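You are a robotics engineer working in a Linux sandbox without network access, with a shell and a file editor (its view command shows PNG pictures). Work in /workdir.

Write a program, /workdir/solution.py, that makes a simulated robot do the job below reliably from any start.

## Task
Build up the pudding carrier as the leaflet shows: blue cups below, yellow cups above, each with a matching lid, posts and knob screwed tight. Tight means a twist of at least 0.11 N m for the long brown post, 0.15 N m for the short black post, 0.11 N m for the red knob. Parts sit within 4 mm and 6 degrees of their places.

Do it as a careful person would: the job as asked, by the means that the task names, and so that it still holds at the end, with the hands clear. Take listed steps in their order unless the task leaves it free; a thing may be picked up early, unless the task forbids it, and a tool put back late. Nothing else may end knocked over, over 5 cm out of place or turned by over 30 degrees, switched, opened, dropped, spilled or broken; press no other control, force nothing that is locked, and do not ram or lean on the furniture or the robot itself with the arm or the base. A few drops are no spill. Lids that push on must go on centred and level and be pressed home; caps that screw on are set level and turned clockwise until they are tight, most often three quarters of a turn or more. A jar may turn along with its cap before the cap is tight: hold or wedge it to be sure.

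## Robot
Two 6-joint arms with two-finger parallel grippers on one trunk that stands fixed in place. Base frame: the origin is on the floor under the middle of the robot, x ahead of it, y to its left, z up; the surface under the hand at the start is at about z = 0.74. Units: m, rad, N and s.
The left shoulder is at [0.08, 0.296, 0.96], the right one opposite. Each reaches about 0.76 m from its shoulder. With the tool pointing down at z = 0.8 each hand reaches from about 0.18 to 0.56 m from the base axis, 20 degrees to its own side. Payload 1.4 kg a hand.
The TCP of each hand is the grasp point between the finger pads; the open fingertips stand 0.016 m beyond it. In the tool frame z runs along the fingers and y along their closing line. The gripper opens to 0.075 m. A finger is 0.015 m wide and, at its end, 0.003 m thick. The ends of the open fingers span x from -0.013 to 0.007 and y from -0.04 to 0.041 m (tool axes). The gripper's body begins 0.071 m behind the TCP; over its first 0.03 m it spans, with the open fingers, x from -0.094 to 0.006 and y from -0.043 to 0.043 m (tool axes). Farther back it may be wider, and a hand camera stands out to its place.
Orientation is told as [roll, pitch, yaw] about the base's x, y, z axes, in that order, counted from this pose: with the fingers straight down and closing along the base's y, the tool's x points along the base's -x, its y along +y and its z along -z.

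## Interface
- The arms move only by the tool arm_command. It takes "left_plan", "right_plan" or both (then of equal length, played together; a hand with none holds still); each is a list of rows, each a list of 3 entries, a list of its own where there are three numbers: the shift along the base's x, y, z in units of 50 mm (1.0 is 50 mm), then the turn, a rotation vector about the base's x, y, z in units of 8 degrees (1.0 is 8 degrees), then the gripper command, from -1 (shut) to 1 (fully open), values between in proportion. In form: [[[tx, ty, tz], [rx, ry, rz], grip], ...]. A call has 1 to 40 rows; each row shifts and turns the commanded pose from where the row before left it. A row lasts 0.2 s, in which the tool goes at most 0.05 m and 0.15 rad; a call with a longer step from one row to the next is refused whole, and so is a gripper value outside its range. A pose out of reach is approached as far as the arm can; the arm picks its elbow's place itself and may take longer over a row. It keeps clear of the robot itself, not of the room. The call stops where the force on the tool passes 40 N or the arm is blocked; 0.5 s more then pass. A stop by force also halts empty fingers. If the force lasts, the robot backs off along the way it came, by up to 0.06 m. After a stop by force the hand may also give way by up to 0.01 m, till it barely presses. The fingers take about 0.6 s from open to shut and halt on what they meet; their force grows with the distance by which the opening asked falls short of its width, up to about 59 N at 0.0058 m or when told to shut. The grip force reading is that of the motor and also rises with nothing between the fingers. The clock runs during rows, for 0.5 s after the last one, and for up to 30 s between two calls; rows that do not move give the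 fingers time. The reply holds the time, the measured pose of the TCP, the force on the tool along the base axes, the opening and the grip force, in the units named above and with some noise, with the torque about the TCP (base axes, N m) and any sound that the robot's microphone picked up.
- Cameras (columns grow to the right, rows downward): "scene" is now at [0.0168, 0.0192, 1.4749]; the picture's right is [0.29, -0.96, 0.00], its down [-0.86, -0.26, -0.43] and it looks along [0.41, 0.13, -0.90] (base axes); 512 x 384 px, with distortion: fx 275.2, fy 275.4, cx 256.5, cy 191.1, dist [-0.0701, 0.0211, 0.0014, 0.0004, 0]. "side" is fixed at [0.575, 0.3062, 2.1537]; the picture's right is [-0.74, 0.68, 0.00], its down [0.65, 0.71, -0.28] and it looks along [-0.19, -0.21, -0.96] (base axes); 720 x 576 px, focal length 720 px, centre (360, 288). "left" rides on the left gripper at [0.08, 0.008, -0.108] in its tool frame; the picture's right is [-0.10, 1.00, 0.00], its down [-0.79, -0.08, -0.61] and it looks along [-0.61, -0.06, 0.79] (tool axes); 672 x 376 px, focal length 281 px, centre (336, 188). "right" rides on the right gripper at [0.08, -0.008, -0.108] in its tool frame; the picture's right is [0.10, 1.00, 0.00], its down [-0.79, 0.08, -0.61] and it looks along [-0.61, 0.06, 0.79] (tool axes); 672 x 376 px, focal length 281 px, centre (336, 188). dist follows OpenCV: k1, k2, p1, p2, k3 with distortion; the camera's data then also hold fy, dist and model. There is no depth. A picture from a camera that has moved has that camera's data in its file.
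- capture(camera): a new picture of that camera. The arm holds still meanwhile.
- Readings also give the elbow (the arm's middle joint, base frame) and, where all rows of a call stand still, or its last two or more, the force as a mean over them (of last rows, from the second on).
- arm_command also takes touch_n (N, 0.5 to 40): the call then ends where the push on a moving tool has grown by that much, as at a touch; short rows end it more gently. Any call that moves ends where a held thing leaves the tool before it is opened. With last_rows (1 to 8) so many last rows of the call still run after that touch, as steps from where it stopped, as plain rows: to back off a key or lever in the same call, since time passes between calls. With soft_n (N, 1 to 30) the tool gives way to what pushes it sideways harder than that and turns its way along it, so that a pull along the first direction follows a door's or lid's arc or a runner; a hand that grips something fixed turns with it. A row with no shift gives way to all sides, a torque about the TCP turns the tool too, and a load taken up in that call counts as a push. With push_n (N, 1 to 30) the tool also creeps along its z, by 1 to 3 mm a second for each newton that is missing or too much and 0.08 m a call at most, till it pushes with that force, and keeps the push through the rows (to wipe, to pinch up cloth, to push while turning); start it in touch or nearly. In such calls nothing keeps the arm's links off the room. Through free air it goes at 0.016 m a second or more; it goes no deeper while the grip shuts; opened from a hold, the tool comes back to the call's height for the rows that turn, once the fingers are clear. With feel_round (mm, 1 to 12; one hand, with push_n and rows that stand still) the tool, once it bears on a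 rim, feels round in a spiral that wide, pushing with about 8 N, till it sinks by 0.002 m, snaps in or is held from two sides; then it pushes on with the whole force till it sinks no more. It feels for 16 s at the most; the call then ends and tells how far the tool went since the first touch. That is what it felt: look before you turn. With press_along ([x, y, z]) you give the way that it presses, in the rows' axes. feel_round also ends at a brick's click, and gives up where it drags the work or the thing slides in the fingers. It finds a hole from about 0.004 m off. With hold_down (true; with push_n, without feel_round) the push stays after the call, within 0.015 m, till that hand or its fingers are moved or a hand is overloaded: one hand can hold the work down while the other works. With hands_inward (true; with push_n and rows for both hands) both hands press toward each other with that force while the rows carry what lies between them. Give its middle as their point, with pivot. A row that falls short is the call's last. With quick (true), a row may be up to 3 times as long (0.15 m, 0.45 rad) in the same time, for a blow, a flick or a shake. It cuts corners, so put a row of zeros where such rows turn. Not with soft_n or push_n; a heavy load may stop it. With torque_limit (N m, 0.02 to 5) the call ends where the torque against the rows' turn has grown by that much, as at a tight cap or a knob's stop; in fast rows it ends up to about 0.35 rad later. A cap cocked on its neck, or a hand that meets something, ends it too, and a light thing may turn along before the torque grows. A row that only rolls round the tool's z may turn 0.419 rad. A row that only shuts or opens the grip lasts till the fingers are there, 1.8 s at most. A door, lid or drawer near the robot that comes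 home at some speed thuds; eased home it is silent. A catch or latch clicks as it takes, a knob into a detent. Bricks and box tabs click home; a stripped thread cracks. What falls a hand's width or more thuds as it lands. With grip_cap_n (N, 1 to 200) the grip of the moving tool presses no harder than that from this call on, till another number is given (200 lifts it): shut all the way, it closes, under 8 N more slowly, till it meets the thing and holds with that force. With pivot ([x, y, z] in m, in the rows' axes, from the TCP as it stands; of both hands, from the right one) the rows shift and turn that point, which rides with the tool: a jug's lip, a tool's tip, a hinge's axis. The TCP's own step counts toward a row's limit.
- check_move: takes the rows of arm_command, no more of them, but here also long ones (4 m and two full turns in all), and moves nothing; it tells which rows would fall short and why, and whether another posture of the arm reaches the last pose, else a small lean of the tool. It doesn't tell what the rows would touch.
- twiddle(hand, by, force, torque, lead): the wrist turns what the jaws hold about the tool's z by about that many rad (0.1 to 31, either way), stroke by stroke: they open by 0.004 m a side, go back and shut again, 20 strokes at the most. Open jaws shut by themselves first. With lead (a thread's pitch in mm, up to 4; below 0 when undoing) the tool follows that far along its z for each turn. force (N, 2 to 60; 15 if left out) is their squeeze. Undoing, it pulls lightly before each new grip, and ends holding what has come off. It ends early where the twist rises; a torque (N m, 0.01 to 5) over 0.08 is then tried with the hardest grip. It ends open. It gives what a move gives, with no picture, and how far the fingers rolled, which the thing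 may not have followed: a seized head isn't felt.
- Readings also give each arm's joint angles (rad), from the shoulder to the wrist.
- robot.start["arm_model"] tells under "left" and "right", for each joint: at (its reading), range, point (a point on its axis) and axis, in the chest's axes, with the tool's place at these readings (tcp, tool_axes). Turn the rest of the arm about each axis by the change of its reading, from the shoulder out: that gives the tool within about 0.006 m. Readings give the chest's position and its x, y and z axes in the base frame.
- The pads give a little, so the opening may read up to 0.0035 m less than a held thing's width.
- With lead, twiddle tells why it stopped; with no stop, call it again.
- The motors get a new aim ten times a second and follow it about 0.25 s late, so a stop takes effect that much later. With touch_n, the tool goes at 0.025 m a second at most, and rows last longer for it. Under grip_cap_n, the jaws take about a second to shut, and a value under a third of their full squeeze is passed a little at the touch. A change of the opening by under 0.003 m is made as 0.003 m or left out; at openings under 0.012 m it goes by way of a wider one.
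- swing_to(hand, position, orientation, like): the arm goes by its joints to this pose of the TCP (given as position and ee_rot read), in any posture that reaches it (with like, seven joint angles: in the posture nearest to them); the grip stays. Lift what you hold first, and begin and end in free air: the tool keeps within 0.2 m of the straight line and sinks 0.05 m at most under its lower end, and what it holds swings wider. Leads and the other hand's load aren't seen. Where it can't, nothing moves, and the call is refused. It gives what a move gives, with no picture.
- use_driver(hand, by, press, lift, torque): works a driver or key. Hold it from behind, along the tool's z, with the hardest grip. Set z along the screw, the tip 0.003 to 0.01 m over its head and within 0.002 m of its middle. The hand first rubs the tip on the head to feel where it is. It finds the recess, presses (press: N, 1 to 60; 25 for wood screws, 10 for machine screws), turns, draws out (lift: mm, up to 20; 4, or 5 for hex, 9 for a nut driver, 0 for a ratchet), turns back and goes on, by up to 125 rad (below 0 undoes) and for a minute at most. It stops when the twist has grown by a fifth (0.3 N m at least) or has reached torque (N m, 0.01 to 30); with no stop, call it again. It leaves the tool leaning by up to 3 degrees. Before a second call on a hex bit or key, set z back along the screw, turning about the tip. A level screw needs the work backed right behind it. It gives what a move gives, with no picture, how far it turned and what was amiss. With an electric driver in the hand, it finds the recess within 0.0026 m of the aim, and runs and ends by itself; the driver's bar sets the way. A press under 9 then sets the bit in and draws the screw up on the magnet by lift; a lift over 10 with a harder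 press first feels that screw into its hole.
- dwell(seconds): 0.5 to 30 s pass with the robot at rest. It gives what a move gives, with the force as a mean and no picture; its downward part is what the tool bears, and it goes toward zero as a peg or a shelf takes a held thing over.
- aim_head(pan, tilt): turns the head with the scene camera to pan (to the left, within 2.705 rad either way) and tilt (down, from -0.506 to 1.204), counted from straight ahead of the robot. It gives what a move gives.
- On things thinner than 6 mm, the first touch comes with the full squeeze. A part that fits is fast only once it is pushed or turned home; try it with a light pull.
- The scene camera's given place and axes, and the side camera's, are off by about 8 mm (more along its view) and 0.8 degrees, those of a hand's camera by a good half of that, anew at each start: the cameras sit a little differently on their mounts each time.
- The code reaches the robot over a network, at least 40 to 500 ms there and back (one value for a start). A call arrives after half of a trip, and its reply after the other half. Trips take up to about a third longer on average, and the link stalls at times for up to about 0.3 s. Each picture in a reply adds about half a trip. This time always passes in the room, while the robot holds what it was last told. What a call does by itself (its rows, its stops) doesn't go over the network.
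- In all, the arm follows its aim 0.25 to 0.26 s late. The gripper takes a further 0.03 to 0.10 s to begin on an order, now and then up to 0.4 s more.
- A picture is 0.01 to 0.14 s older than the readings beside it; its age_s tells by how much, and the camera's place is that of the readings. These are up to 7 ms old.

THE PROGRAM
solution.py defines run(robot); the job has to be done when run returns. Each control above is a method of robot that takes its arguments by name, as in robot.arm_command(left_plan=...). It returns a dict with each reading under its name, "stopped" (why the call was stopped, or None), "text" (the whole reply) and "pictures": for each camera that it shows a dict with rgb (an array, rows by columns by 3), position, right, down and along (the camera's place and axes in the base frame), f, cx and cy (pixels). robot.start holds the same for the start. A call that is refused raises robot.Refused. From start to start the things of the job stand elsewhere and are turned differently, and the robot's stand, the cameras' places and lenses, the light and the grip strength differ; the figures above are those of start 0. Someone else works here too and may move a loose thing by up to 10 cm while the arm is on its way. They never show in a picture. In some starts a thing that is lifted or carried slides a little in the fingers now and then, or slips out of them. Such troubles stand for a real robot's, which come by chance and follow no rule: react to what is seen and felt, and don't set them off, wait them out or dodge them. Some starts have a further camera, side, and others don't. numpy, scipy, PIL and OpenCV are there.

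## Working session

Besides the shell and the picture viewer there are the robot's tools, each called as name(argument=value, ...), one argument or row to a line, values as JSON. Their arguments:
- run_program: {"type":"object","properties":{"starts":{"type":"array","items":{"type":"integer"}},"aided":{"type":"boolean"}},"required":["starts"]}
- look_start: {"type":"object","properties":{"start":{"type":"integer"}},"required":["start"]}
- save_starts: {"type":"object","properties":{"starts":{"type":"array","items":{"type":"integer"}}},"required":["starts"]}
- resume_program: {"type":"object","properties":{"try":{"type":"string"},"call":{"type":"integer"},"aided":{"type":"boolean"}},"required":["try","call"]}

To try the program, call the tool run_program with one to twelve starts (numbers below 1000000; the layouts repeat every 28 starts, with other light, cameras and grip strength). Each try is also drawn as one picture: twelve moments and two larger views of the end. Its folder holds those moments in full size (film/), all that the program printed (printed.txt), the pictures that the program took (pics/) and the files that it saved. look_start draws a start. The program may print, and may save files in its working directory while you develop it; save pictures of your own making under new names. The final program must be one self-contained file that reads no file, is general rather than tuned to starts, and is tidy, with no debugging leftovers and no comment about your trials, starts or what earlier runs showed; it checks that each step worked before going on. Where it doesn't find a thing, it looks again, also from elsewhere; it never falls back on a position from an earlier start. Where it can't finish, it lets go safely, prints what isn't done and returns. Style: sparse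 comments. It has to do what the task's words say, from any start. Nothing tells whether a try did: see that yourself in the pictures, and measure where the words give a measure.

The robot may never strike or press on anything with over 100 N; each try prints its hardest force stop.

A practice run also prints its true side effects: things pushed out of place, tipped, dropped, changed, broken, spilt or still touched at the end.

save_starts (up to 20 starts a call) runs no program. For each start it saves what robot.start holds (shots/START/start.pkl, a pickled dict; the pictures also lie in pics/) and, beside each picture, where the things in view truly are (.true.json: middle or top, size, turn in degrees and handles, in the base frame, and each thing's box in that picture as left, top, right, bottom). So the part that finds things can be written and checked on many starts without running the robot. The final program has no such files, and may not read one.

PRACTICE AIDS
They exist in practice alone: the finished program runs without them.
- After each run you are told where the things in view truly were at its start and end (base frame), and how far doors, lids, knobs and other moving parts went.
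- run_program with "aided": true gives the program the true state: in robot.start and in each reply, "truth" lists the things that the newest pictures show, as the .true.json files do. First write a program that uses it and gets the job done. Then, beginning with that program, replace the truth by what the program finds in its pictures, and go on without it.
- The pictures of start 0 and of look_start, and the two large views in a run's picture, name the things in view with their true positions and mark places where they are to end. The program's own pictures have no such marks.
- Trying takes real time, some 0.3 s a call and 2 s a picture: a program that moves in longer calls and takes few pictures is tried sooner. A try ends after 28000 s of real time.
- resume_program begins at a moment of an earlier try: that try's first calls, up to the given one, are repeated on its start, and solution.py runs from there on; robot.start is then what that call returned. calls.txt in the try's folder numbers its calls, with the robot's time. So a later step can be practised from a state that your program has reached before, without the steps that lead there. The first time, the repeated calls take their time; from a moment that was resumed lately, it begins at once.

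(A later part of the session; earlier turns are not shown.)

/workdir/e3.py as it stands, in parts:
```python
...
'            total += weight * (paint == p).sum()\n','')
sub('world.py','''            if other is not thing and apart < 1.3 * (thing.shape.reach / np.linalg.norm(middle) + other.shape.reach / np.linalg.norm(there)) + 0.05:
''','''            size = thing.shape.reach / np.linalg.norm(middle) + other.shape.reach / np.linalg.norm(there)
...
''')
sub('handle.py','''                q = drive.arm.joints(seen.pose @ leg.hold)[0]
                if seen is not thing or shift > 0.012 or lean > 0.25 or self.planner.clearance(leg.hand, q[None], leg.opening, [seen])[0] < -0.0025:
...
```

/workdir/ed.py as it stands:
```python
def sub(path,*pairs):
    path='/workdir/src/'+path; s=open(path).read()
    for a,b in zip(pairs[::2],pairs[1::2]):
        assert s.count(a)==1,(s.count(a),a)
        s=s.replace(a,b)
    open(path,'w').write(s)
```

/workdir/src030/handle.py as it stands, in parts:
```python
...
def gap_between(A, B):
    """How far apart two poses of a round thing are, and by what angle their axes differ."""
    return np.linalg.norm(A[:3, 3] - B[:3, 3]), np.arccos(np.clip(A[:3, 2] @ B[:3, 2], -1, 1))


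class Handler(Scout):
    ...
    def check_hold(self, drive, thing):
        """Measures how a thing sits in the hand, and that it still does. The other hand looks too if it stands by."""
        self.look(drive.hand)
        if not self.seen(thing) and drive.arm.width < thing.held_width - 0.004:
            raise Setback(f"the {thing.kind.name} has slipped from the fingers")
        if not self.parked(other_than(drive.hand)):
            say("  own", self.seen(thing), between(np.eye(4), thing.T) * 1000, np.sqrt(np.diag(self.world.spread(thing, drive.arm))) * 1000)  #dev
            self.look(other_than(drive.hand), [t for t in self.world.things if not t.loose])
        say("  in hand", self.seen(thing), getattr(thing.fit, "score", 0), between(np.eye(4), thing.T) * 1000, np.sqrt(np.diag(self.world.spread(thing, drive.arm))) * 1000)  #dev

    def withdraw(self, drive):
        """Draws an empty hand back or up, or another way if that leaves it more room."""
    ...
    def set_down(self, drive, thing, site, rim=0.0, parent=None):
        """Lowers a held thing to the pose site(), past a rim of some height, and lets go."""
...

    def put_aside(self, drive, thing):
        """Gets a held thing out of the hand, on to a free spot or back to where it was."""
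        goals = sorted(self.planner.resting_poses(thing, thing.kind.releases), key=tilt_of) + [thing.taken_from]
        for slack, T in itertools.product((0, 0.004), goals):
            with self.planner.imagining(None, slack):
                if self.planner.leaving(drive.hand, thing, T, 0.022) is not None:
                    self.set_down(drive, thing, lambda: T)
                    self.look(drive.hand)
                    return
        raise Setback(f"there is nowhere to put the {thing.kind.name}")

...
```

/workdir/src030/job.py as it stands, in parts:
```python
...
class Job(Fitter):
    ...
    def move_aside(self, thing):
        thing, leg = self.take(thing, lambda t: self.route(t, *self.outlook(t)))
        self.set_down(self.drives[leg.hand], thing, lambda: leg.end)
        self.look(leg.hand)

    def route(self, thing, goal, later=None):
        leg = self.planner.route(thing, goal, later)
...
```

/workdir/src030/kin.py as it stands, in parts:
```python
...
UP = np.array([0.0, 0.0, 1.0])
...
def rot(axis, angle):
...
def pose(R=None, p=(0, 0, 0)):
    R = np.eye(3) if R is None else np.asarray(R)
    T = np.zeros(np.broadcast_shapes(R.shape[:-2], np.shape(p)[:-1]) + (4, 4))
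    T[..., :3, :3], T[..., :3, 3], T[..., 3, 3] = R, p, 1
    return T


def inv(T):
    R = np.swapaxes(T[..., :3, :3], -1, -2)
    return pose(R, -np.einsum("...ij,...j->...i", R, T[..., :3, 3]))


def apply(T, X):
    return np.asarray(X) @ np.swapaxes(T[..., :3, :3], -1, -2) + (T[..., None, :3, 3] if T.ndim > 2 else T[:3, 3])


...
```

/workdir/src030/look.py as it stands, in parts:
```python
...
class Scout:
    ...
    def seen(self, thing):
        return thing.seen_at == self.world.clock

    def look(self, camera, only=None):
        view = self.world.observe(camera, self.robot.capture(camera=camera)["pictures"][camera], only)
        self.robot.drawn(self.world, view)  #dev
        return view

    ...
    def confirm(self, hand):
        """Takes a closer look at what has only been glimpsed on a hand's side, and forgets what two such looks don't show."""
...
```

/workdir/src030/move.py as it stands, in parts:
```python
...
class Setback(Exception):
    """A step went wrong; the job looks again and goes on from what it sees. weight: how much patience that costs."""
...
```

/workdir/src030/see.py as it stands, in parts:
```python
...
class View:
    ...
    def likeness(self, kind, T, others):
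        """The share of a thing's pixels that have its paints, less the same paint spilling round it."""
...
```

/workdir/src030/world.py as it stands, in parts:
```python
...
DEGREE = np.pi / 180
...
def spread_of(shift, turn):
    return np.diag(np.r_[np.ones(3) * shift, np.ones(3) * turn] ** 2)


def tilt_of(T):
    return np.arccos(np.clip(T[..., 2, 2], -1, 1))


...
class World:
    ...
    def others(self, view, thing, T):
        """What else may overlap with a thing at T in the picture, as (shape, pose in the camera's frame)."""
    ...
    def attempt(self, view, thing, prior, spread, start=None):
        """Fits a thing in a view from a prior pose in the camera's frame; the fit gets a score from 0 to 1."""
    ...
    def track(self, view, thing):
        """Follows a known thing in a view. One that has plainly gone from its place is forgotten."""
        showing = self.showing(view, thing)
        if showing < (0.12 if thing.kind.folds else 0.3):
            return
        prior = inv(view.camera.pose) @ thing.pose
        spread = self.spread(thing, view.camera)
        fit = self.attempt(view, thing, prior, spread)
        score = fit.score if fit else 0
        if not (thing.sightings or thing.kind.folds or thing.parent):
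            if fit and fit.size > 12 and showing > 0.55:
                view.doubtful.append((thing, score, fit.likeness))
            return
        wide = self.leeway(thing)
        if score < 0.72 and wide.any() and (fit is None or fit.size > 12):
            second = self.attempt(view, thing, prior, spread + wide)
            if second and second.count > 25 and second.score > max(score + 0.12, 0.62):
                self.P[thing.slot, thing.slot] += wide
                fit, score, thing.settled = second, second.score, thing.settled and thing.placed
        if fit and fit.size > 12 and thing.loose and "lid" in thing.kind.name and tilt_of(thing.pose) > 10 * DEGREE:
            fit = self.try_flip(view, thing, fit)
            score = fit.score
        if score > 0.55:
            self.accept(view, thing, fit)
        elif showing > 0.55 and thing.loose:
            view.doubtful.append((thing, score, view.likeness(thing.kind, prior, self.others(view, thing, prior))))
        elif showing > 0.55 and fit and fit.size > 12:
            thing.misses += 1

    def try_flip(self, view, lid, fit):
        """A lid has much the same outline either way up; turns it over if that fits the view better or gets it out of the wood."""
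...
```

```bash
cd /workdir && cat src/plan.py
```

```text
from move import *
from scipy.sparse.csgraph import dijkstra

TURNS = np.arange(24) * 15 * DEGREE
SLANTS = np.arange(-150, 161, 10) * DEGREE
# Where the middle of the held band lies on the pad (tool x, z), and what such a shallow grip costs.
PAD_SPOTS = np.array([(-2, 0, 1), (-1, 0, 6), (0.5, 0, 10), (3.5, 0, 11), (1.5, 0, 12.5)]) / 1000
PAD_COSTS = np.array([0, 0.15, 0.5, 0.8, 0.9])
PLAY, STAND_OFF, SHORT_STAND_OFF, LIFT = 0.009, 0.055, 0.04, 0.035
COLUMN_RADIUS = 0.056
REGRASP_COST, AWKWARD_COST, FLOP_COST, FAILURE_COST, NEARNESS_COST = 4.0, 2.5, 2.0, 0.7, 50
PAPER_CELL, PAPER_CORNER = 0.005, np.array([0.0, -0.8])


def shortage(value, least, plenty):
    """A cost that is 0 from plenty on, 1 at least and endless below."""
    return np.where(value < least, np.inf, np.clip((plenty - value) / (plenty - least), 0, 1) ** 2)


def opening_for(width, play=PLAY):
    return np.minimum(width + 2 * play, MAX_OPENING)


def hand_centres(T, width):
    return apply(T, HAND_BALLS[:, :3] + HAND_BALLS[:, 4:] * np.reshape(width, np.shape(width) + (1, 1)) / 2 * [0, 1, 0])


def finger_room(shape, holds, width, opening):
    """The least gap between a thing and the hand that comes up to it and nearly shuts on it."""
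    stages = (holds, width + 0.006), (holds, opening), (backed(holds, 0.012), opening)
    return np.min([(shape.distance(hand_centres(T, w)) - HAND_BALLS[:, 3]).min(1) for T, w in stages], 0)


class Grips:
    """Ways to hold a kind of thing: tool poses in its frame, by class and by turn about its axis."""

    def __init__(self, poses, widths, openings, costs):
        self.poses, self.widths, self.openings, self.costs = map(np.array, (poses, widths, openings, costs))

    @classmethod
    def usual(cls, kind):
        low, high, width = kind.bands[0]
        rows = []
        for slant in SLANTS:
            found = 0
            for spot, cost in zip(PAD_SPOTS, PAD_COSTS):
                T = tool_pose((0, 0, (low + high) / 2), TURNS, slant) @ pose(None, -spot)
                fits = finger_room(kind.shape, T, width, opening_for(width)) > 0.001
                if fits.any() and (found < 3 or abs(slant) > 135 * DEGREE):
                    found += fits.all()
                    rows.append((T, width, opening_for(width), np.where(fits, cost + 0.5 * (slant < -0.05), np.inf)))
        return cls(*zip(*rows))


class Leg:
    """One carry: a hand takes a thing by the tool pose hold in the thing's frame and leaves it in the pose end."""

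    def __init__(self, cost, hand=None, grips=None, index=None, end=None):
        self.cost, self.hand, self.end = cost, hand, end
        if np.isfinite(cost):
            self.hold, self.width, self.opening = grips.poses[index], grips.widths[index[0]], grips.openings[index[0]]

    def __lt__(self, other):
        return self.cost < other.cost

    def __bool__(self):
        return bool(np.isfinite(self.cost))

    @classmethod
    def best(cls, kind, grips, taking, leaving, end=None, rest=0.0):
        """The cheapest leg, from each hand's costs of taking and of leaving; it may be left turned as its symmetry allows."""
        legs, turns = [], kind.folds or len(TURNS)
        for hand, cost in taking.items():
            cost = cost + np.tile(leaving[hand].reshape(len(cost), turns, -1).min(1), turns)
            legs.append(cls(cost.min() + rest, hand, grips, np.unravel_index(cost.argmin(), cost.shape), end))
        return min(legs)


class Planner:
    def __init__(self, world):
        self.world, self.paper, self.imagined, self.slack, self.failures = world, np.ones((2, 2)), None, 0.0, []
        self.grips = {name: Grips.usual(kind) for name, kind in KINDS.items() if len(kind.bands)}
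        self.skins = {name: kind.shape.skin(0.007 if kind.folds else 0.005) for name, kind in KINDS.items()}
        self.parked = {hand: ik(hand, tool_pose((0.26, 0.36 * side, 1.01)))[0] for hand, side in SIDE.items()}

    def map_paper(self, view):
        """Maps the leaflets that stand behind the board, from a picture taken from above."""
        x, y = np.mgrid[0:1.2:PAPER_CELL, PAPER_CORNER[1]:0.8:PAPER_CELL]
        X = apply(inv(view.camera.pose), np.stack([x, y, TABLE + 0 * x], -1))
        white, uv = view.planes[WHITE] * self.world.unexplained(view, WHITE), view.lens.pixels(X)
        paper = (sample(white, uv) > 0.5) & view.lens.inside(uv) & (x > self.world.board[1, 0] + 0.015)
        paper = cv2.morphologyEx(cv2.morphologyEx(paper.astype(np.uint8), cv2.MORPH_OPEN, np.ones((3, 3))), cv2.MORPH_CLOSE, np.ones((15, 15)))
        self.paper = cv2.distanceTransform(1 - paper, cv2.DIST_L2, 5) * PAPER_CELL

    def balls(self, hand, q, width):
        arm = self.world.arms[hand]
        T, (links, radii) = arm.tools(q), link_balls(hand, q + arm.error)
        return np.concatenate([hand_centres(T, width), apply(arm.placement, links)], -2), np.r_[HAND_BALLS[:, 3], radii], T

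    @property
    def obstacles(self):
        return [t for t in self.imagined or self.world.things if not t.held]

    @contextlib.contextmanager
    def imagining(self, things, slack=0.0):
        """Plans for other things than stand there now, with all gaps taken as wider by slack."""
        before = self.imagined, self.slack
        self.imagined, self.slack = things or self.imagined, self.slack + slack
        try:
            yield
        finally:
            self.imagined, self.slack = before

    def held_by(self, hand):
        return next((t for t in self.world.things if t.parent is self.world.arms[hand]), None)

    def room_distance(self, X, skip=()):
        """The distance from points to the furniture and to the things that aren't in a hand."""
        cell = np.clip((X[..., :2] - PAPER_CORNER) / PAPER_CELL, 0, np.array(self.paper.shape) - 1).astype(int)
        d = np.minimum.reduce([X[..., 2] - TABLE, box_distance(X, *self.world.board), self.world.home[1] + 0.6 - X[..., 1],
                               self.paper[cell[..., 0], cell[..., 1]] - 0.012 + np.maximum(X[..., 2] - 1.1, 0)])
        for thing in self.obstacles:
            if thing not in skip:
                near = ((X - thing.middle) ** 2).sum(-1) < (thing.shape.reach + 0.07) ** 2
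                d[near] = np.minimum(d[near], thing.shape.distance(apply(inv(thing.pose), X[near])))
        return d

    def clearance(self, hand, q, width, skip=(), loaded=False, alone=False):
        """The least gap round an arm at readings q (n, 6); alone takes the other arm as parked."""
        X, radii, T = self.balls(hand, q, width)
        held = self.held_by(hand) if loaded else None
        if held:
            skin = apply(held.T, self.skins[held.kind.name])
            X, radii = np.concatenate([X, apply(T, skin)], 1), np.r_[radii, np.zeros(len(skin))]
        gap = np.minimum(self.room_distance(X, skip), box_distance(X, *self.world.stand) - 0.001) - radii
        other = other_than(hand)
        arm = self.world.arms[other]
        Y, sizes, _ = self.balls(other, self.parked[other] if alone else arm.q, arm.width)
        Y, sizes = Y[sizes > 0.004], sizes[sizes > 0.004] + 0.04
        if self.held_by(other) and not alone:
            skin = apply(self.held_by(other).pose, self.skins[self.held_by(other).kind.name][::3])
            Y, sizes = np.r_[Y, skin], np.r_[sizes, np.full(len(skin), 0.005)]
        near = box_distance(X, Y.min(0), Y.max(0)) < 0.18
        if near.any():
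            gap[near] = np.minimum(gap[near], (cdist(X[near], Y) - sizes).min(1) - np.broadcast_to(radii, near.shape)[near])
        return np.minimum(gap.min(1) + self.slack, self.own_gap(hand, q, width) - 0.004 + self.slack / 2)

    @staticmethod
    def own_gap(hand, q, width):
        """The least gap from a hand to its own arm and to the stand, as the robot reckons it from its readings."""
        points, _, T = chain(hand, q)
        X = hand_centres(T, width)
        root, shoulder, elbow = (points[:, None, k] for k in range(3))
        along = np.clip(((X - shoulder) * (elbow - shoulder)).sum(-1, keepdims=True) / UPPER_ARM ** 2, 0, 1)
        upper_arm = np.linalg.norm(X - shoulder - along * (elbow - shoulder), axis=-1) - LINK_RADII[0]
        column = box_distance(X, root - 0.1 * UP, root + 0.06 * UP) - COLUMN_RADIUS
        return (np.minimum.reduce([box_distance(X, *STAND), upper_arm, column]) - HAND_BALLS[:, 3]).min(1)

    def ease(self, hand, T):
        """Readings for tool poses and the cost of their nearness to the arm's limits."""
        q, room = self.world.arms[hand].joints(T)
        return q, 1.5 * shortage(room, 0.03, 0.25) + 2 * shortage(bend_of(q), 0.2, 0.7)

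    def raised(self, hand, q, height, slope=0.0):
        """Readings that have the hand that much higher, drawn in toward the shoulder as far as it has to be."""
        arm = self.world.arms[hand]
        return drawn_in(arm.joints(shifted(arm.tools(q), (slope * height, 0, height)))[0], np.minimum(bend_of(q) + 2 * height, 0.5))

    def slope(self, thing, T):
        """How far ahead a thing at the pose T has to go for each step up, to get out from under the stand."""
        X = apply(T, self.skins[thing.kind.name])
        return 1.2 * max(self.world.stand[1, 0] + 0.014 - X[:, 0].min(), 0) / LIFT * (np.abs(X[:, 1]).min() < STAND[1, 1] + 0.01)

    def lifting(self, hand, height):
        """The path that takes a hand straight up, as nearly as it can."""
        held = self.held_by(hand)
        slope = self.slope(held, held.pose) if held else 0.0
        return within_limits([self.raised(hand, self.world.arms[hand].q, z, slope) for z in np.linspace(0, height, 8)], 0.02)

    def misgivings(self, tools):
        """The cost of gripping again much as a hand did where it missed or lost a thing."""
        apart = [((tools - T)[..., :3, :] / (0.6, 0.6, 0.6, 0.04)) ** 2 for T in self.failures]
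        return FAILURE_COST * sum(np.exp(-squares.sum((-2, -1))) for squares in apart)

    def grip_costs(self, hand, thing, T, grips):
        """The cost of each class and turn of grip on a thing at the pose T, for taking it or leaving it there."""
        tools = T @ grips.poses
        (q, ease), (near, _), (far, far_ease) = (self.ease(hand, backed(tools, d)) for d in (0, 0.02, STAND_OFF))
        above = self.raised(hand, q, LIFT, self.slope(thing, T))
        cost = ease + 0.3 * far_ease + 0.5 * shortage(room_of(above), 0.03, 0.25) + 0.6 * (1 + tools[..., 2, 2]) + grips.costs / 2
        cost += self.misgivings(tools)
        shut, wide = (np.broadcast_to(w[:, None], cost.shape) for w in (grips.widths, grips.openings))
        for at, widths, least, plenty in ((q, wide, 0.0012, 0.006), (q, shut, 0.0012, 0.005), (near, wide, 0.003, 0.012),
                                          (far, wide, 0.006, 0.02), (above, shut, 0.003, 0.015)):
            ok = np.isfinite(cost)
            if ok.any():
                cost[ok] += shortage(self.clearance(hand, at[ok], widths[ok], [thing], alone=True), least, plenty)
        return cost

    def awkward_grip(self, hand, thing, band):
        """Searches freely for a grip on a thing that none of the usual ones reaches; gives its cost and the grip."""
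        arm, (low, high, width) = self.world.arms[hand], band
        lower, upper = np.array([(low, -np.pi, -np.pi, -0.15, -0.006, 0, 0.004, -1), (high, np.pi, np.pi, 0.15, 0.004, 0.0125, PLAY, 1)])
        random, cyclic = np.random.default_rng(self.world.clock), upper == np.pi
        X, best = random.uniform(lower, upper, (30000, 8)), (np.inf, None)
        for scale in (0.1, 0.06, 0.04, 0.025, 0.015, 0):
            height, turn, slant, skew, x, z, play, bias = X.T
            x, opening = np.maximum(x, 0.9 * z - 0.0115), opening_for(width, play)
            holds = tool_pose(np.outer(height, UP), turn, slant) @ pose(rot(2, skew)) @ pose(None, -np.c_[x, bias * (play - 0.004), z])
            q, room = arm.joints(thing.pose @ holds)
            far, far_room = arm.joints(backed(thing.pose @ holds, STAND_OFF))
            lack = np.maximum(0.05 - np.minimum(room, far_room), 0) + np.maximum(0.2 - bend_of(q), 0) / 10
            lack += np.maximum(arm.tools(q)[:, 2, 2] + 0.35, 0)
            lack += np.maximum(np.abs(np.arccos(np.cos(slant))[:, None] - thing.kind.releases).min(1) - 50 * DEGREE, 0)
            keep = np.argsort(lack)[:1000]
            X, holds, q, far, opening, lack = (a[keep] for a in (X, holds, q, far, opening, lack))
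            gaps = [self.clearance(hand, at, w, [thing], alone=True) - least for at, w, least in (
                (q, opening, 0), (far, opening, 0.005), (self.raised(hand, q, LIFT, self.slope(thing, thing.pose)), opening, 0.003))]
            gap = np.min([*gaps, finger_room(thing.shape, holds, width, opening) - 0.001], 0)
            cost = (100 * lack + 600 * np.maximum(0.002 - gap, 0) + 100 * np.maximum(0.005 - gaps[0], 0) + 3 * np.maximum(0.45 - bend_of(q), 0)
                    + 20 * X[:, 3] ** 2 + (X[:, 5] / 0.012) ** 2 + 120 * (PLAY - X[:, 6]) + 0.3 * X[:, 7] ** 2
                    + self.misgivings(thing.pose @ holds))
            order = np.argsort(cost)[:30]
            k = order[0]
            if lack[k] < 0.003 and gap[k] > -0.002 and cost[k] < best[0]:
                best = cost[k], Grips([pose(rot(2, TURNS)) @ holds[k]], [width], [opening[k]], [0 * TURNS])
            self.why = np.r_[X[k, :4] * (1000, 57.3, 57.3, 57.3), X[k, 4:7] * 1000, X[k, 7]], cost[k], lack[k], bend_of(q[k]), np.array([g[k] for g in gaps] + [gap[k]]) * 1000, 180 - tilt_of(thing.pose @ holds[k]) / DEGREE  #dev
            X = np.repeat(X[order], 25, 0)
            X = X + scale * (upper - lower) * np.where(cyclic, 0.25, 2) * random.normal(size=X.shape)
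            X = np.where(cyclic, X, np.clip(X, lower, upper))
        return best

    def spots(self, thing):
        """Free places on the board to put a thing down for a new grip."""
        low, high = self.world.board
        X = np.mgrid[max(low[0] + 0.04, 0.27):high[0] - 0.04:0.01, low[1] + 0.05:high[1] - 0.05:0.01].reshape(2, -1).T
        others = [t for t in self.obstacles if t is not thing]
        free = np.min([cdist(X, apply(t.pose, self.skins[t.kind.name][::5])[:, :2]).min(1) for t in others], 0)
        value, out = np.minimum(free, 0.085) - 0.12 * np.maximum(X[:, 0] - 0.4, 0), []
        for y in (0.22, 0, -0.22):
            best = (value - 0.12 * np.abs(X[:, 1] - y)).argmax()
            if free[best] > thing.shape.radius + 0.012 and not any(np.linalg.norm(X[best] - p) < 0.05 for p in out):
                out.append(X[best])
        return out

    def resting_poses(self, thing, leans):
        shape, out = thing.shape, []
        for spot, lean in itertools.product(self.spots(thing), leans):
            for yaw in np.arange(8 if lean else 1) * np.pi / 4:
                R = rot(2, yaw) @ rot(1, lean)
                T = pose(R, np.r_[spot - (R @ shape.middle)[:2], BOARD - shape.lowest(lean)])
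                if self.room_distance(apply(T, self.skins[thing.kind.name]) + 0.008 * UP, [thing]).min() > 0.007:
                    out.append(T)
        return out

    def tables(self, thing, T, grips=None, hands=SIDE):
        return {hand: self.grip_costs(hand, thing, T, grips or self.grips[thing.kind.name]) for hand in hands}

    def taking_cost(self, thing):
        return min(cost.min() for cost in self.tables(thing, thing.pose).values())

    def route(self, thing, goal, later=None):
        """The first leg of the cheapest way to bring a thing to its goal, by new grips if need be.
        With later, the things as they will stand when its turn comes, it is only put aside till then."""
        kind, grips, taking = thing.kind, self.grips[thing.kind.name], self.tables(thing, thing.pose)
        with self.imagining(later):
            arriving = self.tables(thing, goal)
            best = Leg(np.inf) if later else Leg.best(kind, grips, taking, arriving, goal)
            stops = self.resting_poses(thing, kind.leans) if best.cost > REGRASP_COST + 2 else []
            tables = [self.tables(thing, T) for T in stops]
        if not stops:
            return best
        tolls = np.array([REGRASP_COST + (tilt_of(T) > 0.1) for T in stops])
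        hops = np.array([[Leg.best(kind, grips, a, b).cost for b in tables] for a in tables])
        rest = tolls + [Leg.best(kind, grips, a, arriving).cost for a in tables]
        for _ in range(2):
            rest = np.minimum(rest, tolls + (hops + rest).min(1))
        if tilt_of(thing.pose) > 0.3:
            for T in self.resting_poses(thing, [lean for lean in kind.releases[len(kind.leans):] if lean < tilt_of(thing.pose) + 0.1]):
                nearest = np.argmin([np.linalg.norm((T - stop)[:2, 3]) for stop in stops])
                stops, tables, rest = stops + [T], tables + [self.tables(thing, T)], np.append(rest, rest[nearest] + FLOP_COST)
        best = min(best, *(Leg.best(kind, grips, taking, *way) for way in zip(tables, stops, rest)))
        if min(cost.min() for cost in taking.values()) > AWKWARD_COST + 1 or not best:
            for hand, band in itertools.product(SIDE, kind.bands):
                cost, odd = self.awkward_grip(hand, thing, band)
                if odd:
                    taking = {hand: np.where(TURNS == 0, cost + AWKWARD_COST, np.inf)[None]}
                    best = min(best, *(Leg.best(kind, odd, taking, self.tables(thing, T, odd, [hand]), T, more) for T, more in zip(stops, rest)))
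        return best

    def leaving(self, hand, thing, goal, hover):
        """The best turn of a held thing's goal pose, for setting it down from hover above and drawing back."""
        arm = self.world.arms[hand]
        count = thing.kind.folds or 72
        goals = goal @ pose(rot(2, np.arange(count) * 2 * np.pi / count))
        tools = goals @ inv(thing.T)
        cost = np.zeros(count)
        wide = opening_for(arm.width)
        for T, width, least, plenty in ((tools, wide, 0.0005, 0.008), (tools, arm.width, 0.0005, 0.008),
                                        (shifted(tools, hover * UP), arm.width, 0.003, 0.015), (backed(tools, 0.04), wide, 0.003, 0.015)):
            q, ease = self.ease(hand, T)
            cost += ease / 2 + shortage(self.clearance(hand, q, width, [thing], alone=True), least, plenty)
        cost += 0.3 * np.abs(q[:, 4:]).sum(1)
        return goals[cost.argmin()] if np.isfinite(cost.min()) else None

    def strokes(self, thing, height, width, hands=SIDE):
        """The best way to turn an upright thing: a hand, a tool pose and how far it may swing clockwise from there."""
        angles, best = np.arange(72) * -5 * DEGREE, (0,)
        middle = apply(thing.pose, (0, 0, height))
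        for hand, slant in itertools.product(hands, np.arange(0, 56, 5) * DEGREE):
            T = swung(tool_pose(middle, 0, slant) @ pose(None, -PAD_SPOTS[1]), middle, angles)
            (q, room), (far, far_room) = (self.world.arms[hand].joints(backed(T, d)) for d in (0, SHORT_STAND_OFF))
            ok = (room > 0.1) & (bend_of(q) > 0.4) & (far_room > 0.04) & (bend_of(far) > 0.25)
            if ok.any():
                ok[ok] = self.clearance(hand, q[ok], width + 0.014, [thing], alone=True) > 0.008
            for first in np.flatnonzero(ok & ~np.roll(ok, 1)):
                span = min(np.roll(ok, -first).argmin() - 1, 30) * 5 * DEGREE
                start = first + (np.roll(ok, -first).argmin() - 1 - round(span / DEGREE / 5)) // 2
                best = max(best, (span - 1.5 * slant, hand, T[start % 72], span), key=lambda way: way[0])
        return best[1:]

    def shortfall(self, hand, q, width, ends, gaps):
        """How far readings fall short of keeping 2 cm from everything, or of gaining on the gaps at the ends of a way."""
        away = cdist(fk(hand, q)[:, :3, 3], fk(hand, ends)[:, :3, 3]) + 0.1 * cdist(q, ends, "chebyshev")
        gap = self.clearance(hand, q, width, loaded=True)
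        wanted, needed = (np.minimum(most, (gaps + gain * away).min(1) - 0.002) for most, gain in ((0.02, 0.15), (0.008, 0.03)))
        return np.where(gap < needed, np.inf, np.maximum(wanted - gap, 0))

    def joined(self, hand, a, b):
        """Readings from a to b, along the tool's straight line if the arm can."""
        arm = self.world.arms[hand]
        A, B = arm.tools(a), arm.tools(b)
        count = int(np.linalg.norm((B - A)[:3, 3]) / 0.012 + np.abs(b - a).max() / 0.08) + 2
        q, room = arm.joints(line(A, B, count))
        if room.min() > min(room[0], room[-1], 0.04) - 0.01 and np.abs(np.diff(q, axis=0)).max() < 0.2:
            return q
        return np.linspace(a, b, count)

    def waypoints(self, hand, goal):
        """Readings to go by, the start and the goal first, and the upright stack that each is in (-1 for none)."""
        arm, held = self.world.arms[hand], self.held_by(hand)
        end, (back, room) = arm.tools(goal), arm.joints(backed(arm.tool, 0.05))
        levels = end[2, 3] + 0.03 * np.arange(-10, 12)
        levels = levels[(levels > min(arm.tool[2, 3], end[2, 3]) - 0.015) & (levels < max(arm.tool[2, 3], end[2, 3]) + 0.2)]
        feet = [arm.q, goal, back if room > 0.02 else arm.q]
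        stops = list(enumerate(feet))
        for stack, foot in enumerate(feet):
            stops += [(stack, within_limits(self.raised(hand, foot, z), 0.08)) for z in levels - arm.tools(foot)[2, 3] if z > 0.01]
        if held:
            middle, shoulder = apply(end @ held.T, held.shape.middle), arm.root.T[:3, 3]
            for stack, R in enumerate(rot(2, TURNS[::2]), len(feet)):
                spot = self.world.home + R[:, 0] * (BASE.radius + held.shape.radius + 0.035)
                turn = np.arctan2(*(spot - shoulder)[1::-1]) - np.arctan2(*(middle - shoulder)[1::-1])
                T = shifted(swung(end, middle, turn), (spot - middle) * (1, 1, 0))
                column = (arm.joints(shifted(T, z * UP)) for z in levels - T[2, 3])
                stops += [(stack, q) for q, room in column if room > 0.08 and bend_of(q) > 0.3]
        spare = np.random.default_rng(self.world.clock).normal(0, 0.3, (30, 6)) + (arm.q + goal + self.parked[hand]) / 3
        stops += [(-1, q) for q in np.clip([self.parked[hand], *spare], Q_LOW + 0.3, Q_HIGH - 0.1)]
        return map(np.array, zip(*stops))

    def transit(self, hand, goal, width):
        """Paths, to be played one after the other, that bring the arm to the readings goal; or None. A load is kept low."""
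        (stack, q), held = self.waypoints(hand, goal), self.held_by(hand)
        ends = q[:2], self.clearance(hand, q[:2], width, loaded=True)
        short, T = self.shortfall(hand, q, width, *ends), self.world.arms[hand].tools(q)
        X, free = T[:, :3, 3], np.logical_or.outer(stack < 0, stack < 0)
        length = cdist(X, X) + 0.1 * cdist(q, q, "chebyshev")
        if held:
            fall, lean = np.maximum(apply(T @ held.T, held.shape.hull)[..., 2].min(1) - BOARD, 0), tilt_of(T @ held.T)
            length = length * (1 + np.add.outer(fall, fall) / 0.08) + np.abs(lean[:, None] - lean[:2]).min(1)
        length += 0.03 + 0.15 * free
        linked = free | np.equal.outer(stack, stack) | (cdist(X[:, 2:], X[:, 2:]) < 0.016)
        linked[:3, :3] = True
        cost = np.where(linked, length + NEARNESS_COST * np.maximum.outer(short, short), np.inf)
        paths, checked = {}, np.zeros(cost.shape, bool)
        while True:
            total, before = dijkstra(cost if len(paths) < 200 else np.where(checked, cost, np.inf), indices=0, return_predecessors=True)
            if np.isinf(total[1]):
                return None
            links = [(before[1], 1)]
            while links[0][0]:
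                links.insert(0, (before[links[0][0]], links[0][0]))
            if all(checked[link] for link in links):
                return [paths[link] for link in links]
            for a, b in (link for link in links if not checked[link]):
                paths[a, b], checked[a, b] = self.joined(hand, q[a], q[b]), True
                cost[a, b] = length[a, b] + NEARNESS_COST * self.shortfall(hand, paths[a, b], width, *ends).max()

    def viewpoints(self, hand, point, distances, dislike=None, skip=()):
        """Readings from which the hand's camera has a clear view of a point, best first; dislike rates the lines of sight."""
        arm = self.world.arms[hand]
        yaw, tilt, far = box(TURNS, np.arange(-50, 75, 10) * DEGREE, distances).T
        T = tool_pose((0, 0, 0), yaw, tilt)
        sight = T[:, :3, :3] @ (-np.sin(0.37), 0, np.cos(0.37))
        T = shifted(T, point - sight * far[:, None] - T[:, :3, :3] @ arm.camera.T[:3, 3])
        q, cost = self.ease(hand, T)
        cost = cost + 0.3 * np.abs(q - arm.q).sum(1) + 4 * far + (0 if dislike is None else dislike(sight))
        order = [i for i in np.argsort(cost)[:250] if np.isfinite(cost[i])]
        if not order:
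            return []
        q, cost, sight, far = q[order], cost[order], sight[order], far[order]
        cost += shortage(self.clearance(hand, q, MAX_OPENING, loaded=True), 0.015, 0.035)
        rays = point - sight[:, None] * (0.02 + np.linspace(0, 1, 14) * (far[:, None] - 0.02))[..., None]
        other = other_than(hand)
        Y, sizes, _ = self.balls(other, self.world.arms[other].q, self.world.arms[other].width)
        hidden = np.minimum((cdist(rays.reshape(-1, 3), Y) - sizes).min(1).reshape(rays.shape[:2]), self.room_distance(rays, skip))
        cost += 2 * shortage(np.minimum(hidden, box_distance(rays, *self.world.stand)).min(1), 0.001, 0.012)
        return [q[i] for i in np.argsort(cost) if np.isfinite(cost[i])]
```

```bash
cd /workdir && cat src/move.py; cat o2.txt | head -80; cat src/dev.py stub.py
```

```text
from world import *

MAX_OPENING = 0.075
DEADBAND = np.array([3.6, 13.4, 6.9, 5.7, 5.4, 5.3]) / 1000
SCATTER = np.array([2, 4, 5, 4, 3, 3]) / 1000
STIFFNESS = np.array([80, 80, 80, 10, 10, 10])
JOINT_SETS = [np.flatnonzero(chosen) for chosen in itertools.product((0, 1), repeat=6) if any(chosen)]
BRISK, LOADED, GENTLE, SLOW = (0.04, 0.135), (0.022, 0.11), (0.014, 0.06), (0.005, 0.03)


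class Setback(Exception):
    """A step went wrong; the job looks again and goes on from what it sees. weight: how much patience that costs."""

    def __init__(self, reason, weight=1):
        super().__init__(reason)
        self.weight = weight


class Drive:
    """Moves one arm. aim is where its motors pull to; friction holds each joint within DEADBAND of that.
    load is the upward force that the tool is to give, to bear a weight or, below 0, to press."""

    def __init__(self, robot, world, hand):
        self.robot, self.world, self.hand, self.arm = robot, world, hand, world.arms[hand]
        self.aim, self.doubt, self.grip = read_joints(robot.start, hand), spread_of(0.003, 0.008), 1.0
        self.load = 0.0
        self.note(robot.start)

    def note(self, reply):
        self.reply, q = reply, read_joints(reply, self.hand)
        self.world.move_arm(self.hand, q, self.aim - q, reply[self.hand + "_grip_width"])

    def strain(self, q):
        return jacobian(self.hand, q)[..., 2, :] * self.load / STIFFNESS

    def send(self, aims, rests=0, touching=False, expect=(), **options):
        """Plays a list of aims as rows; gives why it stopped, if it did, and one of the words in expect tells of it."""
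        aims = [self.aim, *(within_limits(aim, 0.012) for aim in aims)]
        aims = np.array(aims + aims[-1:] * rests)
        T, rows = fk(self.hand, aims), []
        for step in np.round([offset(A, B) for A, B in zip(T, T[1:])], 7):
            parts = int(max(np.linalg.norm(step[:3]) / 0.049, np.linalg.norm(step[3:]) / 0.147)) + 1
            rows += [[(step[:3] / 0.05 / parts).tolist(), (step[3:] / DEGREE / 8 / parts).tolist(), self.grip]] * parts
        for start in range(0, len(rows), 40):
            reply = self.robot.arm_command(**{self.hand + "_plan": rows[start:start + 40]}, **options)
            stopped = reply["stopped"] or next((key for key in reply if "out of reach" in key), None)
            if stopped:
                break
        q, free = read_joints(reply, self.hand), True
        if stopped:
            self.aim, self.doubt = q, spread_of(0.003, 0.012)
        else:
            travel = np.abs(offset(T[0], T[-1]))
            self.aim = aims[-1]
            self.doubt = self.doubt + spread_of(0.0003 + 0.004 * travel[:3].max(), 0.0007 + 0.002 * travel[3:].max())
            if not touching and bend_of(q) > 0.2:
                free = self.correct_aim(q, np.sign(self.aim - aims[max(len(aims) - rests - 4, 0)]))
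        self.note(reply)
        other = self.world.arms[other_than(self.hand)]
        self.world.move_arm(other.hand, read_joints(reply, other.hand), other.lag, other.width)
        if stopped and not any(word in stopped for word in expect):
            raise Setback(f"the {self.hand} arm stopped: {stopped}")
        if not free:
            raise Setback(f"the {self.hand} arm has run into something")
        return stopped

    def correct_aim(self, q, way):
        """The commanded pose is never told, but a joint that has moved trails it by its friction; tells whether the arm is free."""
        moved = (q - self.arm.q) * way > 0.004
        miss, A = q + moved * way * DEADBAND + self.strain(q) - self.aim, np.linalg.inv(jacobian(self.hand, (q + self.aim) / 2))
        S = A @ self.doubt @ A.T + np.diag(np.where(moved, SCATTER, 2 * DEADBAND) ** 2)
        if miss @ np.linalg.solve(S, miss) > 60:
            self.robot.note("aim", miss=miss, moved=moved, step=0 * miss, nis=miss @ np.linalg.solve(S, miss))  #dev
            self.doubt = self.doubt + spread_of(0.004, 0.012)
            return False
        gain = self.doubt @ A.T @ np.linalg.inv(S)
        step, T = gain @ miss, fk(self.hand, self.aim)
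        aim, room = ik(self.hand, pose(exp_rot(step[3:]) @ T[:3, :3], T[:3, 3] + step[:3]))
        if room > 0:
            self.aim, self.doubt = aim, self.doubt - gain @ A @ self.doubt
        self.robot.note("aim", miss=miss, moved=moved, step=step, nis=miss @ np.linalg.solve(S, miss))  #dev
        return True

    def aims(self, path, speed, lead):
        """Aims that take the joints along a path with an easy start and end, ahead of it by their friction."""
        T = fk(self.hand, path)
        steps = np.maximum(np.linalg.norm(np.diff(T[:, :3, 3], axis=0), axis=1) / speed[0],
                           np.linalg.norm(log_rot(T[1:, :3, :3] @ T[:-1, :3, :3].swapaxes(1, 2)), axis=1) / speed[1])
        done = np.r_[0, np.cumsum(steps + 1e-9)]
        count = int(done[-1] + 1.5) + (done[-1] > 3)
        pace = np.minimum(1, np.minimum(np.arange(1, count + 1) / 2, np.arange(count, 0, -1) / 2.5))
        at = np.r_[0, np.cumsum(pace)] / pace.sum() * done[-1]
        qs, out = np.stack([np.interp(at, done, path[:, j]) for j in range(6)], 1), []
        for a, b, strain in zip(qs, qs[1:], self.strain(qs[1:])):
            lead = np.clip(lead + (b - a) / 0.002 * DEADBAND, -DEADBAND, DEADBAND)
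            out.append(b + lead + strain)
        return out

    def follow(self, *paths, speed=BRISK, **options):
        aims = [self.aim]
        for path in paths:
            aims += self.aims(path, speed, np.clip(aims[-1] - path[0] - self.strain(path[0]), -DEADBAND, DEADBAND))
        return self.send(aims[1:], **options)

    def straight(self, T):
        """Readings along the tool's straight line to T, or None where the arm can't follow it."""
        q, room = self.arm.joints(line(self.arm.tool, T, 12))
        return q if room[1:].min() >= min(room[0], 0.005) else None

    def go(self, T, speed=GENTLE, **options):
        path = self.straight(T)
        if path is None:
            raise Setback(f"the {self.hand} arm can't reach that far")
        return self.follow(path, speed=speed, **options)

    def home_in(self, T, point=(0, 0, 0), within=(0.0015, 0.0015, 0.0015), tries=4):
        """Nudges the arm till a point of the tool is where it would be with the tool at T."""
        last, scale = np.zeros(6), np.r_[within, 0.025, 0.025, 0.025]
        for attempt in range(tries + 1):
            here = apply(self.arm.tool, point)
            left = np.r_[apply(T, point) - here, offset(self.arm.tool, T)[3:]]
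            self.left = left[:3]  #dev
            if attempt == tries or np.linalg.norm((left / scale).reshape(2, 3), axis=1).max() < 1:
                return
            if np.linalg.norm(left[:3]) > 0.008 or np.linalg.norm(left[3:]) > 0.05:
                self.go(T)
                continue
            J, before = (np.c_[np.cross(self.arm.axes, here - self.arm.points), self.arm.axes] / scale).T, self.arm.q
            step = self.surest_step(J, left / scale)
            way = np.sign(step)
            aim = np.where(way == 0, self.aim, before + step + way * DEADBAND * 0.9 + self.strain(before))
            stuck = (way == last) & (way != 0)
            harder = way * np.maximum(way * aim, way * self.aim + np.maximum(np.abs(step), 0.002) * 0.8)
            self.send([np.where(stuck, harder, aim)], expect=["reach"])
            self.robot.note("nudge", step=step, got=self.arm.q - before, lead=self.aim - self.arm.q, stuck=stuck, left=left[:3], q=before, within=within, after=apply(T, point) - apply(self.arm.tool, point))  #dev
            last = way * (way * (self.arm.q - before) < 0.4 * np.abs(step))

    @staticmethod
    def surest_step(J, error):
        """Joints stick and slip, so each one that is moved adds scatter: the step uses as few as pay."""
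        best, least = None, np.inf
        for joints in JOINT_SETS:
            A, step = J[:, joints], np.zeros(6)
            step[joints] = np.linalg.solve(A.T @ A + np.eye(len(joints)) / 0.04 ** 2, A.T @ error)
            cost = ((J @ step - error) ** 2).sum() + 0.5 * ((A * SCATTER[joints]) ** 2).sum() + (step ** 2).sum() / 0.04 ** 2
            if cost < least:
                best, least = step, cost
        return best

    def press(self, force):
        """Leans straight down on what the hand holds; 0 ends that."""
        self.load = -force
        self.send([self.arm.q + self.strain(self.arm.q)], 1, touching=True, expect=[""])

    @property
    def opening(self):
        return (self.grip + 1) / 2 * MAX_OPENING

    def set_grip(self, grip, rests, **options):
        self.grip, self.doubt = grip, self.doubt + spread_of([0, 0, 0.001], 0)
        self.send([], rests, touching=True, **options)

    def open(self, width):
        if self.load:
            self.press(0)
        self.set_grip(float(np.clip(2 * width / MAX_OPENING - 1, -1, 1)), 1, expect=[""])

    def close(self, force):
        self.set_grip(-1.0, 2, grip_cap_n=force)
        return self.arm.width
2 [0.53 0.  ] 95s 
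  blue cup(0.71,0.03 t88) carry 3 L35 g22 top51 hi0 tilt88 
  short post(0.41,-0.03 t93) carry 3 L34 g20 top59 hi0 tilt121 
  long post(0.39,0.06 t0) watch 0.35 own85 y0.81 el30 carry 1 L15 g17 top43 hi0 tilt0 
  blue cup(0.52,0.24 t0) carry 1 L19 g14 top41 hi0 tilt0 
  blue cup(0.38,-0.16 t0) carry 3 L27 g14 top71 hi0 tilt0 
  blue cup(0.48,-0.15 t88) go 3 L18 g18 carry 2 L17 g14 top41 hi0 tilt88 
  blue lid(0.36,0.13 t0) carry 2 L25 g14 top77 hi0 tilt0 
  blue lid(0.38,-0.25 t0) carry 3 L32 g14 top77 hi0 tilt0 
  blue lid(0.50,0.39 t32) carry 1 L40 g14 top77 hi0 tilt32 
  tier(0.59,-0.26 t0) watch 0.34 own55 y-0.71 el1 carry 2 L36 g18 top135 hi32 tilt0 
  yellow cup(0.46,0.14 t0) carry 2 L22 g22 top116 hi17 tilt0 
  yellow cup(0.60,0.34 t0) carry 6 L74 g20 top117 hi20 tilt0 1.4s 
  yellow cup(0.63,0.24 t0) go 3 L38 g17 carry 3 L43 g22 top117 hi17 tilt0 
  yellow lid(0.41,0.24 t0) carry 3 L37 g22 top152 hi18 tilt0 
  yellow lid(0.35,-0.38 t0) carry 4 L57 g21 top152 hi18 tilt0 
  yellow lid(0.34,0.32 t35) carry 3 L48 g22 top152 hi18 tilt35 
  short post(0.44,-0.33 t93) watch 0.35 own94 y-0.77 el40 carry 4 L43 g13 top165 hi27 tilt93 
  knob(0.37,-0.09 t0) watch 0.35 own74 y-0.85 el30 carry 2 L29 g9 top199 hi24 tilt0
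import os, json, traceback
from devview import *
import devview
class Dev(Logged):
    t=0
    def __init__(s,robot):
        super().__init__(robot); devview.CLOCK[0]=s; os.makedirs('o',exist_ok=True); s.truth=None
    def put(s,name,kw,rep):
        s.t=rep.get('time_s',s.t); s.truth=rep.get('truth') or getattr(s,'truth',None); super().put(name,kw,rep)
    def drawn(s,W,view):
        cv2.imwrite('o/%04d.jpg'%s.n,overlay(W,view),[cv2.IMWRITE_JPEG_QUALITY,88])
    def checkpoint(s,job,tag=''):
        job.robot=None
        for d in job.drives.values(): d.robot=None
        P=job.planner; keep=P.grips,P.skins; P.grips=P.skins=None; L=job.world.lenses; job.world.lenses={}
        pickle.dump(job,open('cp_%04d.pkl'%s.n,'wb')); P.grips,P.skins=keep; job.world.lenses=L
        s.attach(job); say('checkpoint',tag)
    def attach(s,job):
        job.robot=s
        for d in job.drives.values(): d.robot=s
    def restore(s,run,n):
        job=pickle.load(open('/workdir/runs/%s/cp_%04d.pkl'%(run,n),'rb')); s.n=n; s.attach(job)
        P=type(job.planner)(job.world); job.planner.grips,job.planner.skins=P.grips,P.skins
        for t in job.world.things: t.kind=KINDS[t.kind.name]; t.shape=t.kind.shape
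        job.world.__dict__.setdefault('wood',{}); job.planner.__dict__.setdefault('failures',[])
        return job
    def report(s,W):
        if s.truth:
            out,extra=compare(W,s.truth)
            say('truth:',' '.join('%s %s'%(n[:2]+n.split()[-1][:1],'MISSING' if d is None else '(%.0f %.0f %.0f %.0f)%d'%(*d,tl,b.sightings)) for n,d,tl,t,b in out),'extra',[(t.kind.name,t.middle.round(2).tolist(),t.sightings) for t in extra])
    def yaws(s):
        return [next((int(t['yaw']) for t in s.truth or [] if k in t['name']),None) for k in ('long','tier','short','knob')]
    def stroke(s,J,S,limit,reached,stopped,reply):
        h=S.drive.hand; b=J.base.pose; tier=[t for t in J.world.of('tier') if t.placed]
        say('  stroke %.2f %5.1f %4.0f %s Tz %.2f F %.0f'%(limit,reached/DEGREE,S.turned/DEGREE,'trip' if stopped and 'torque' in stopped else stopped,reply[h+'_torque'][2],reply[h+'_grip_force']),s.yaws(),'z %.1f'%(S.thing.T[2,3]*1000),'base',(b[:2,3]-J.world.home[:2])*1000,'%.1f'%(np.arctan2(b[1,0],b[0,0])/DEGREE),*['tier %.1f'%((between(b,t.pose)[5]/DEGREE+60)%120-60) for t in tier])
import sys; sys.path.insert(0,'/workdir/src')
import job
from dev import *
def run(robot):
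    try: job.run(Dev(robot))
    except Exception: say(traceback.format_exc()); print(traceback.format_exc())
```

```bash
cd /workdir && cat > e7.py <<'EOF'
from ed import sub
sub('world.py',
'''            fit = self.try_flip(view, thing, fit)
            score = fit.score
''','''            fit = self.try_flip(view, thing, fit)
            score = fit.score
        if score < 0.6 and thing.held:
            swung = self.try_swing(view, thing, max(score + 0.2, 0.7))
            fit, score = (swung, swung.score) if swung else (fit, score)
''',
'''    @staticmethod
    def leeway(thing):
''','''    def try_swing(self, view, thing, least):
        """A held thing may have swung about the line between the pads; turns it so if that gives at least some score."""
        hinge = pose(None, apply(thing.T, apply(inv(thing.T), (0, 0, 0.006)) * UP))
        hand, spread, best = inv(view.camera.pose) @ thing.parent.pose, spread_of(0.003, 0.1), None
        for T in hinge @ pose(rot(1, np.r_[-6:0, 1:7] * 15 * DEGREE)) @ inv(hinge) @ thing.T:
            fit = self.attempt(view, thing, hand @ T, spread)
            if fit and fit.score > least and fit.count > 30 and view.likeness(thing.kind, fit.T, self.others(view, thing, fit.T)) > 0.45:
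                least, best = fit.score, (T, fit)
        if best:
            thing.T = best[0]
            self.P[thing.slot, thing.slot] += spread
            return best[1]

    @staticmethod
    def leeway(thing):
''')
sub('handle.py',
'''        self.look(drive.hand)
        if not self.seen(thing) and drive.arm.width < thing.held_width - 0.004:
''','''        before = thing.T
        self.look(drive.hand)
        if not self.seen(thing) and drive.arm.width < thing.held_width - 0.004:
''',
'''np.sqrt(np.diag(self.world.spread(thing, drive.arm))) * 1000)  #dev

    def withdraw''','''np.sqrt(np.diag(self.world.spread(thing, drive.arm))) * 1000)  #dev
        if gap_between(before, thing.T)[1] > 20 * DEGREE:
            raise Setback(f"the {thing.kind.name} has swung in the fingers")

    def withdraw''',
'''    def put_aside(self, drive, thing):
''','''    def put_down(self, drive, thing, T):
        """Leaves a held thing at the pose T beside the carrier. One that may tip over from there has to be made out anew."""
        self.set_down(drive, thing, lambda: T)
        if thing.kind.tippy and tilt_of(T) > 0.1:
            thing.sightings = 0
            self.look(drive.hand)
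            self.confirm(drive.hand, T[:3, 3])
        else:
            self.look(drive.hand)

    def put_aside(self, drive, thing):
''',
'''                    self.set_down(drive, thing, lambda: T)
                    self.look(drive.hand)
                    return
''','''                    self.put_down(drive, thing, T)
                    return
''')
sub('job.py',
'''        self.set_down(self.drives[leg.hand], thing, lambda: leg.end)
        self.look(leg.hand)

    def route''','''        self.put_down(self.drives[leg.hand], thing, leg.end)

    def route''',
'''            self.set_down(self.drives[leg.hand], thing, lambda: leg.end)
            self.look(leg.hand)
''','''            self.put_down(self.drives[leg.hand], thing, leg.end)
''')
EOF
python e7.py; cat ed.py; grep -n "def rot\b" -A12 src/geo.py src/kin.py | head -30; grep -n "def pose" -A10 src/*.py | head -30; grep -n "swung" src/*.py | head
```

```text
def sub(path,*pairs):
    path='/workdir/src/'+path; s=open(path).read()
    for a,b in zip(pairs[::2],pairs[1::2]):
        assert s.count(a)==1,(s.count(a),a)
        s=s.replace(a,b)
    open(path,'w').write(s)
src/kin.py:27:def rot(axis, angle):
src/kin.py-28-    angle = np.asarray(angle, float)
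src/kin.py-29-    c, s = np.cos(angle), np.sin(angle)
src/kin.py-30-    i, j = (axis + 1) % 3, (axis + 2) % 3
src/kin.py-31-    R = np.zeros(angle.shape + (3, 3))
src/kin.py-32-    R[..., axis, axis] = 1
src/kin.py-33-    R[..., i, i], R[..., j, j], R[..., j, i], R[..., i, j] = c, c, s, -s
src/kin.py-34-    return R
src/kin.py-35-
src/kin.py-36-
src/kin.py-37-def exp_rot(w):
src/kin.py-38-    return cv2.Rodrigues(np.asarray(w, float))[0]
src/kin.py-39-
src/kin.py:45:def pose(R=None, p=(0, 0, 0)):
src/kin.py-46-    R = np.eye(3) if R is None else np.asarray(R)
src/kin.py-47-    T = np.zeros(np.broadcast_shapes(R.shape[:-2], np.shape(p)[:-1]) + (4, 4))
src/kin.py-48-    T[..., :3, :3], T[..., :3, 3], T[..., 3, 3] = R, p, 1
src/kin.py-49-    return T
src/kin.py-50-
src/kin.py-51-
src/kin.py-52-def inv(T):
src/kin.py-53-    R = np.swapaxes(T[..., :3, :3], -1, -2)
src/kin.py-54-    return pose(R, -np.einsum("...ij,...j->...i", R, T[..., :3, 3]))
src/kin.py-55-
--
src/world.py:32:    def pose(self):
src/world.py-33-        return self.T if self.parent is None else self.parent.pose @ self.T
src/world.py-34-
src/world.py-35-    def twists(self, size):
src/world.py-36-        J = np.zeros((6, size)) if self.parent is None else self.parent.twists(size)
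src/world.py-37-        J[:, self.slot] = adjoint(self.pose)
src/world.py-38-        return J
src/world.py-39-
src/world.py-40-
src/world.py-41-class Thing(Node):
src/world.py-42-    def __init__(self, kind, T, slot):
--
src/world.py:87:    def pose(self):
src/world.py-88-        return self.tool
src/world.py-89-
src/world.py-90-    def joints(self, T):
src/world.py-91-        """The readings at which the tool truly has the poses T, and the room to the joints' limits."""
src/world.py-92-        return ik(self.hand, inv(self.placement) @ T, self.error)
src/handle.py:87:            raise Setback(f"the {thing.kind.name} has swung in the fingers")
src/kin.py:177:def swung(T, point, angles):
src/plan.py:311:            T = swung(tool_pose(middle, 0, slant) @ pose(None, -PAD_SPOTS[1]), middle, angles)
src/plan.py:354:                T = shifted(swung(end, middle, turn), (spot - middle) * (1, 1, 0))
src/screw.py:89:        return shifted(swung(self.first, (0, 0, 0), -np.asarray(angles)), self.thing.pose[:3, 3])
src/world.py:368:            swung = self.try_swing(view, thing, max(score + 0.2, 0.7))
src/world.py:369:            fit, score = (swung, swung.score) if swung else (fit, score)
src/world.py:394:        """A held thing may have swung about the line between the pads; turns it so if that gives at least some score."""
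```

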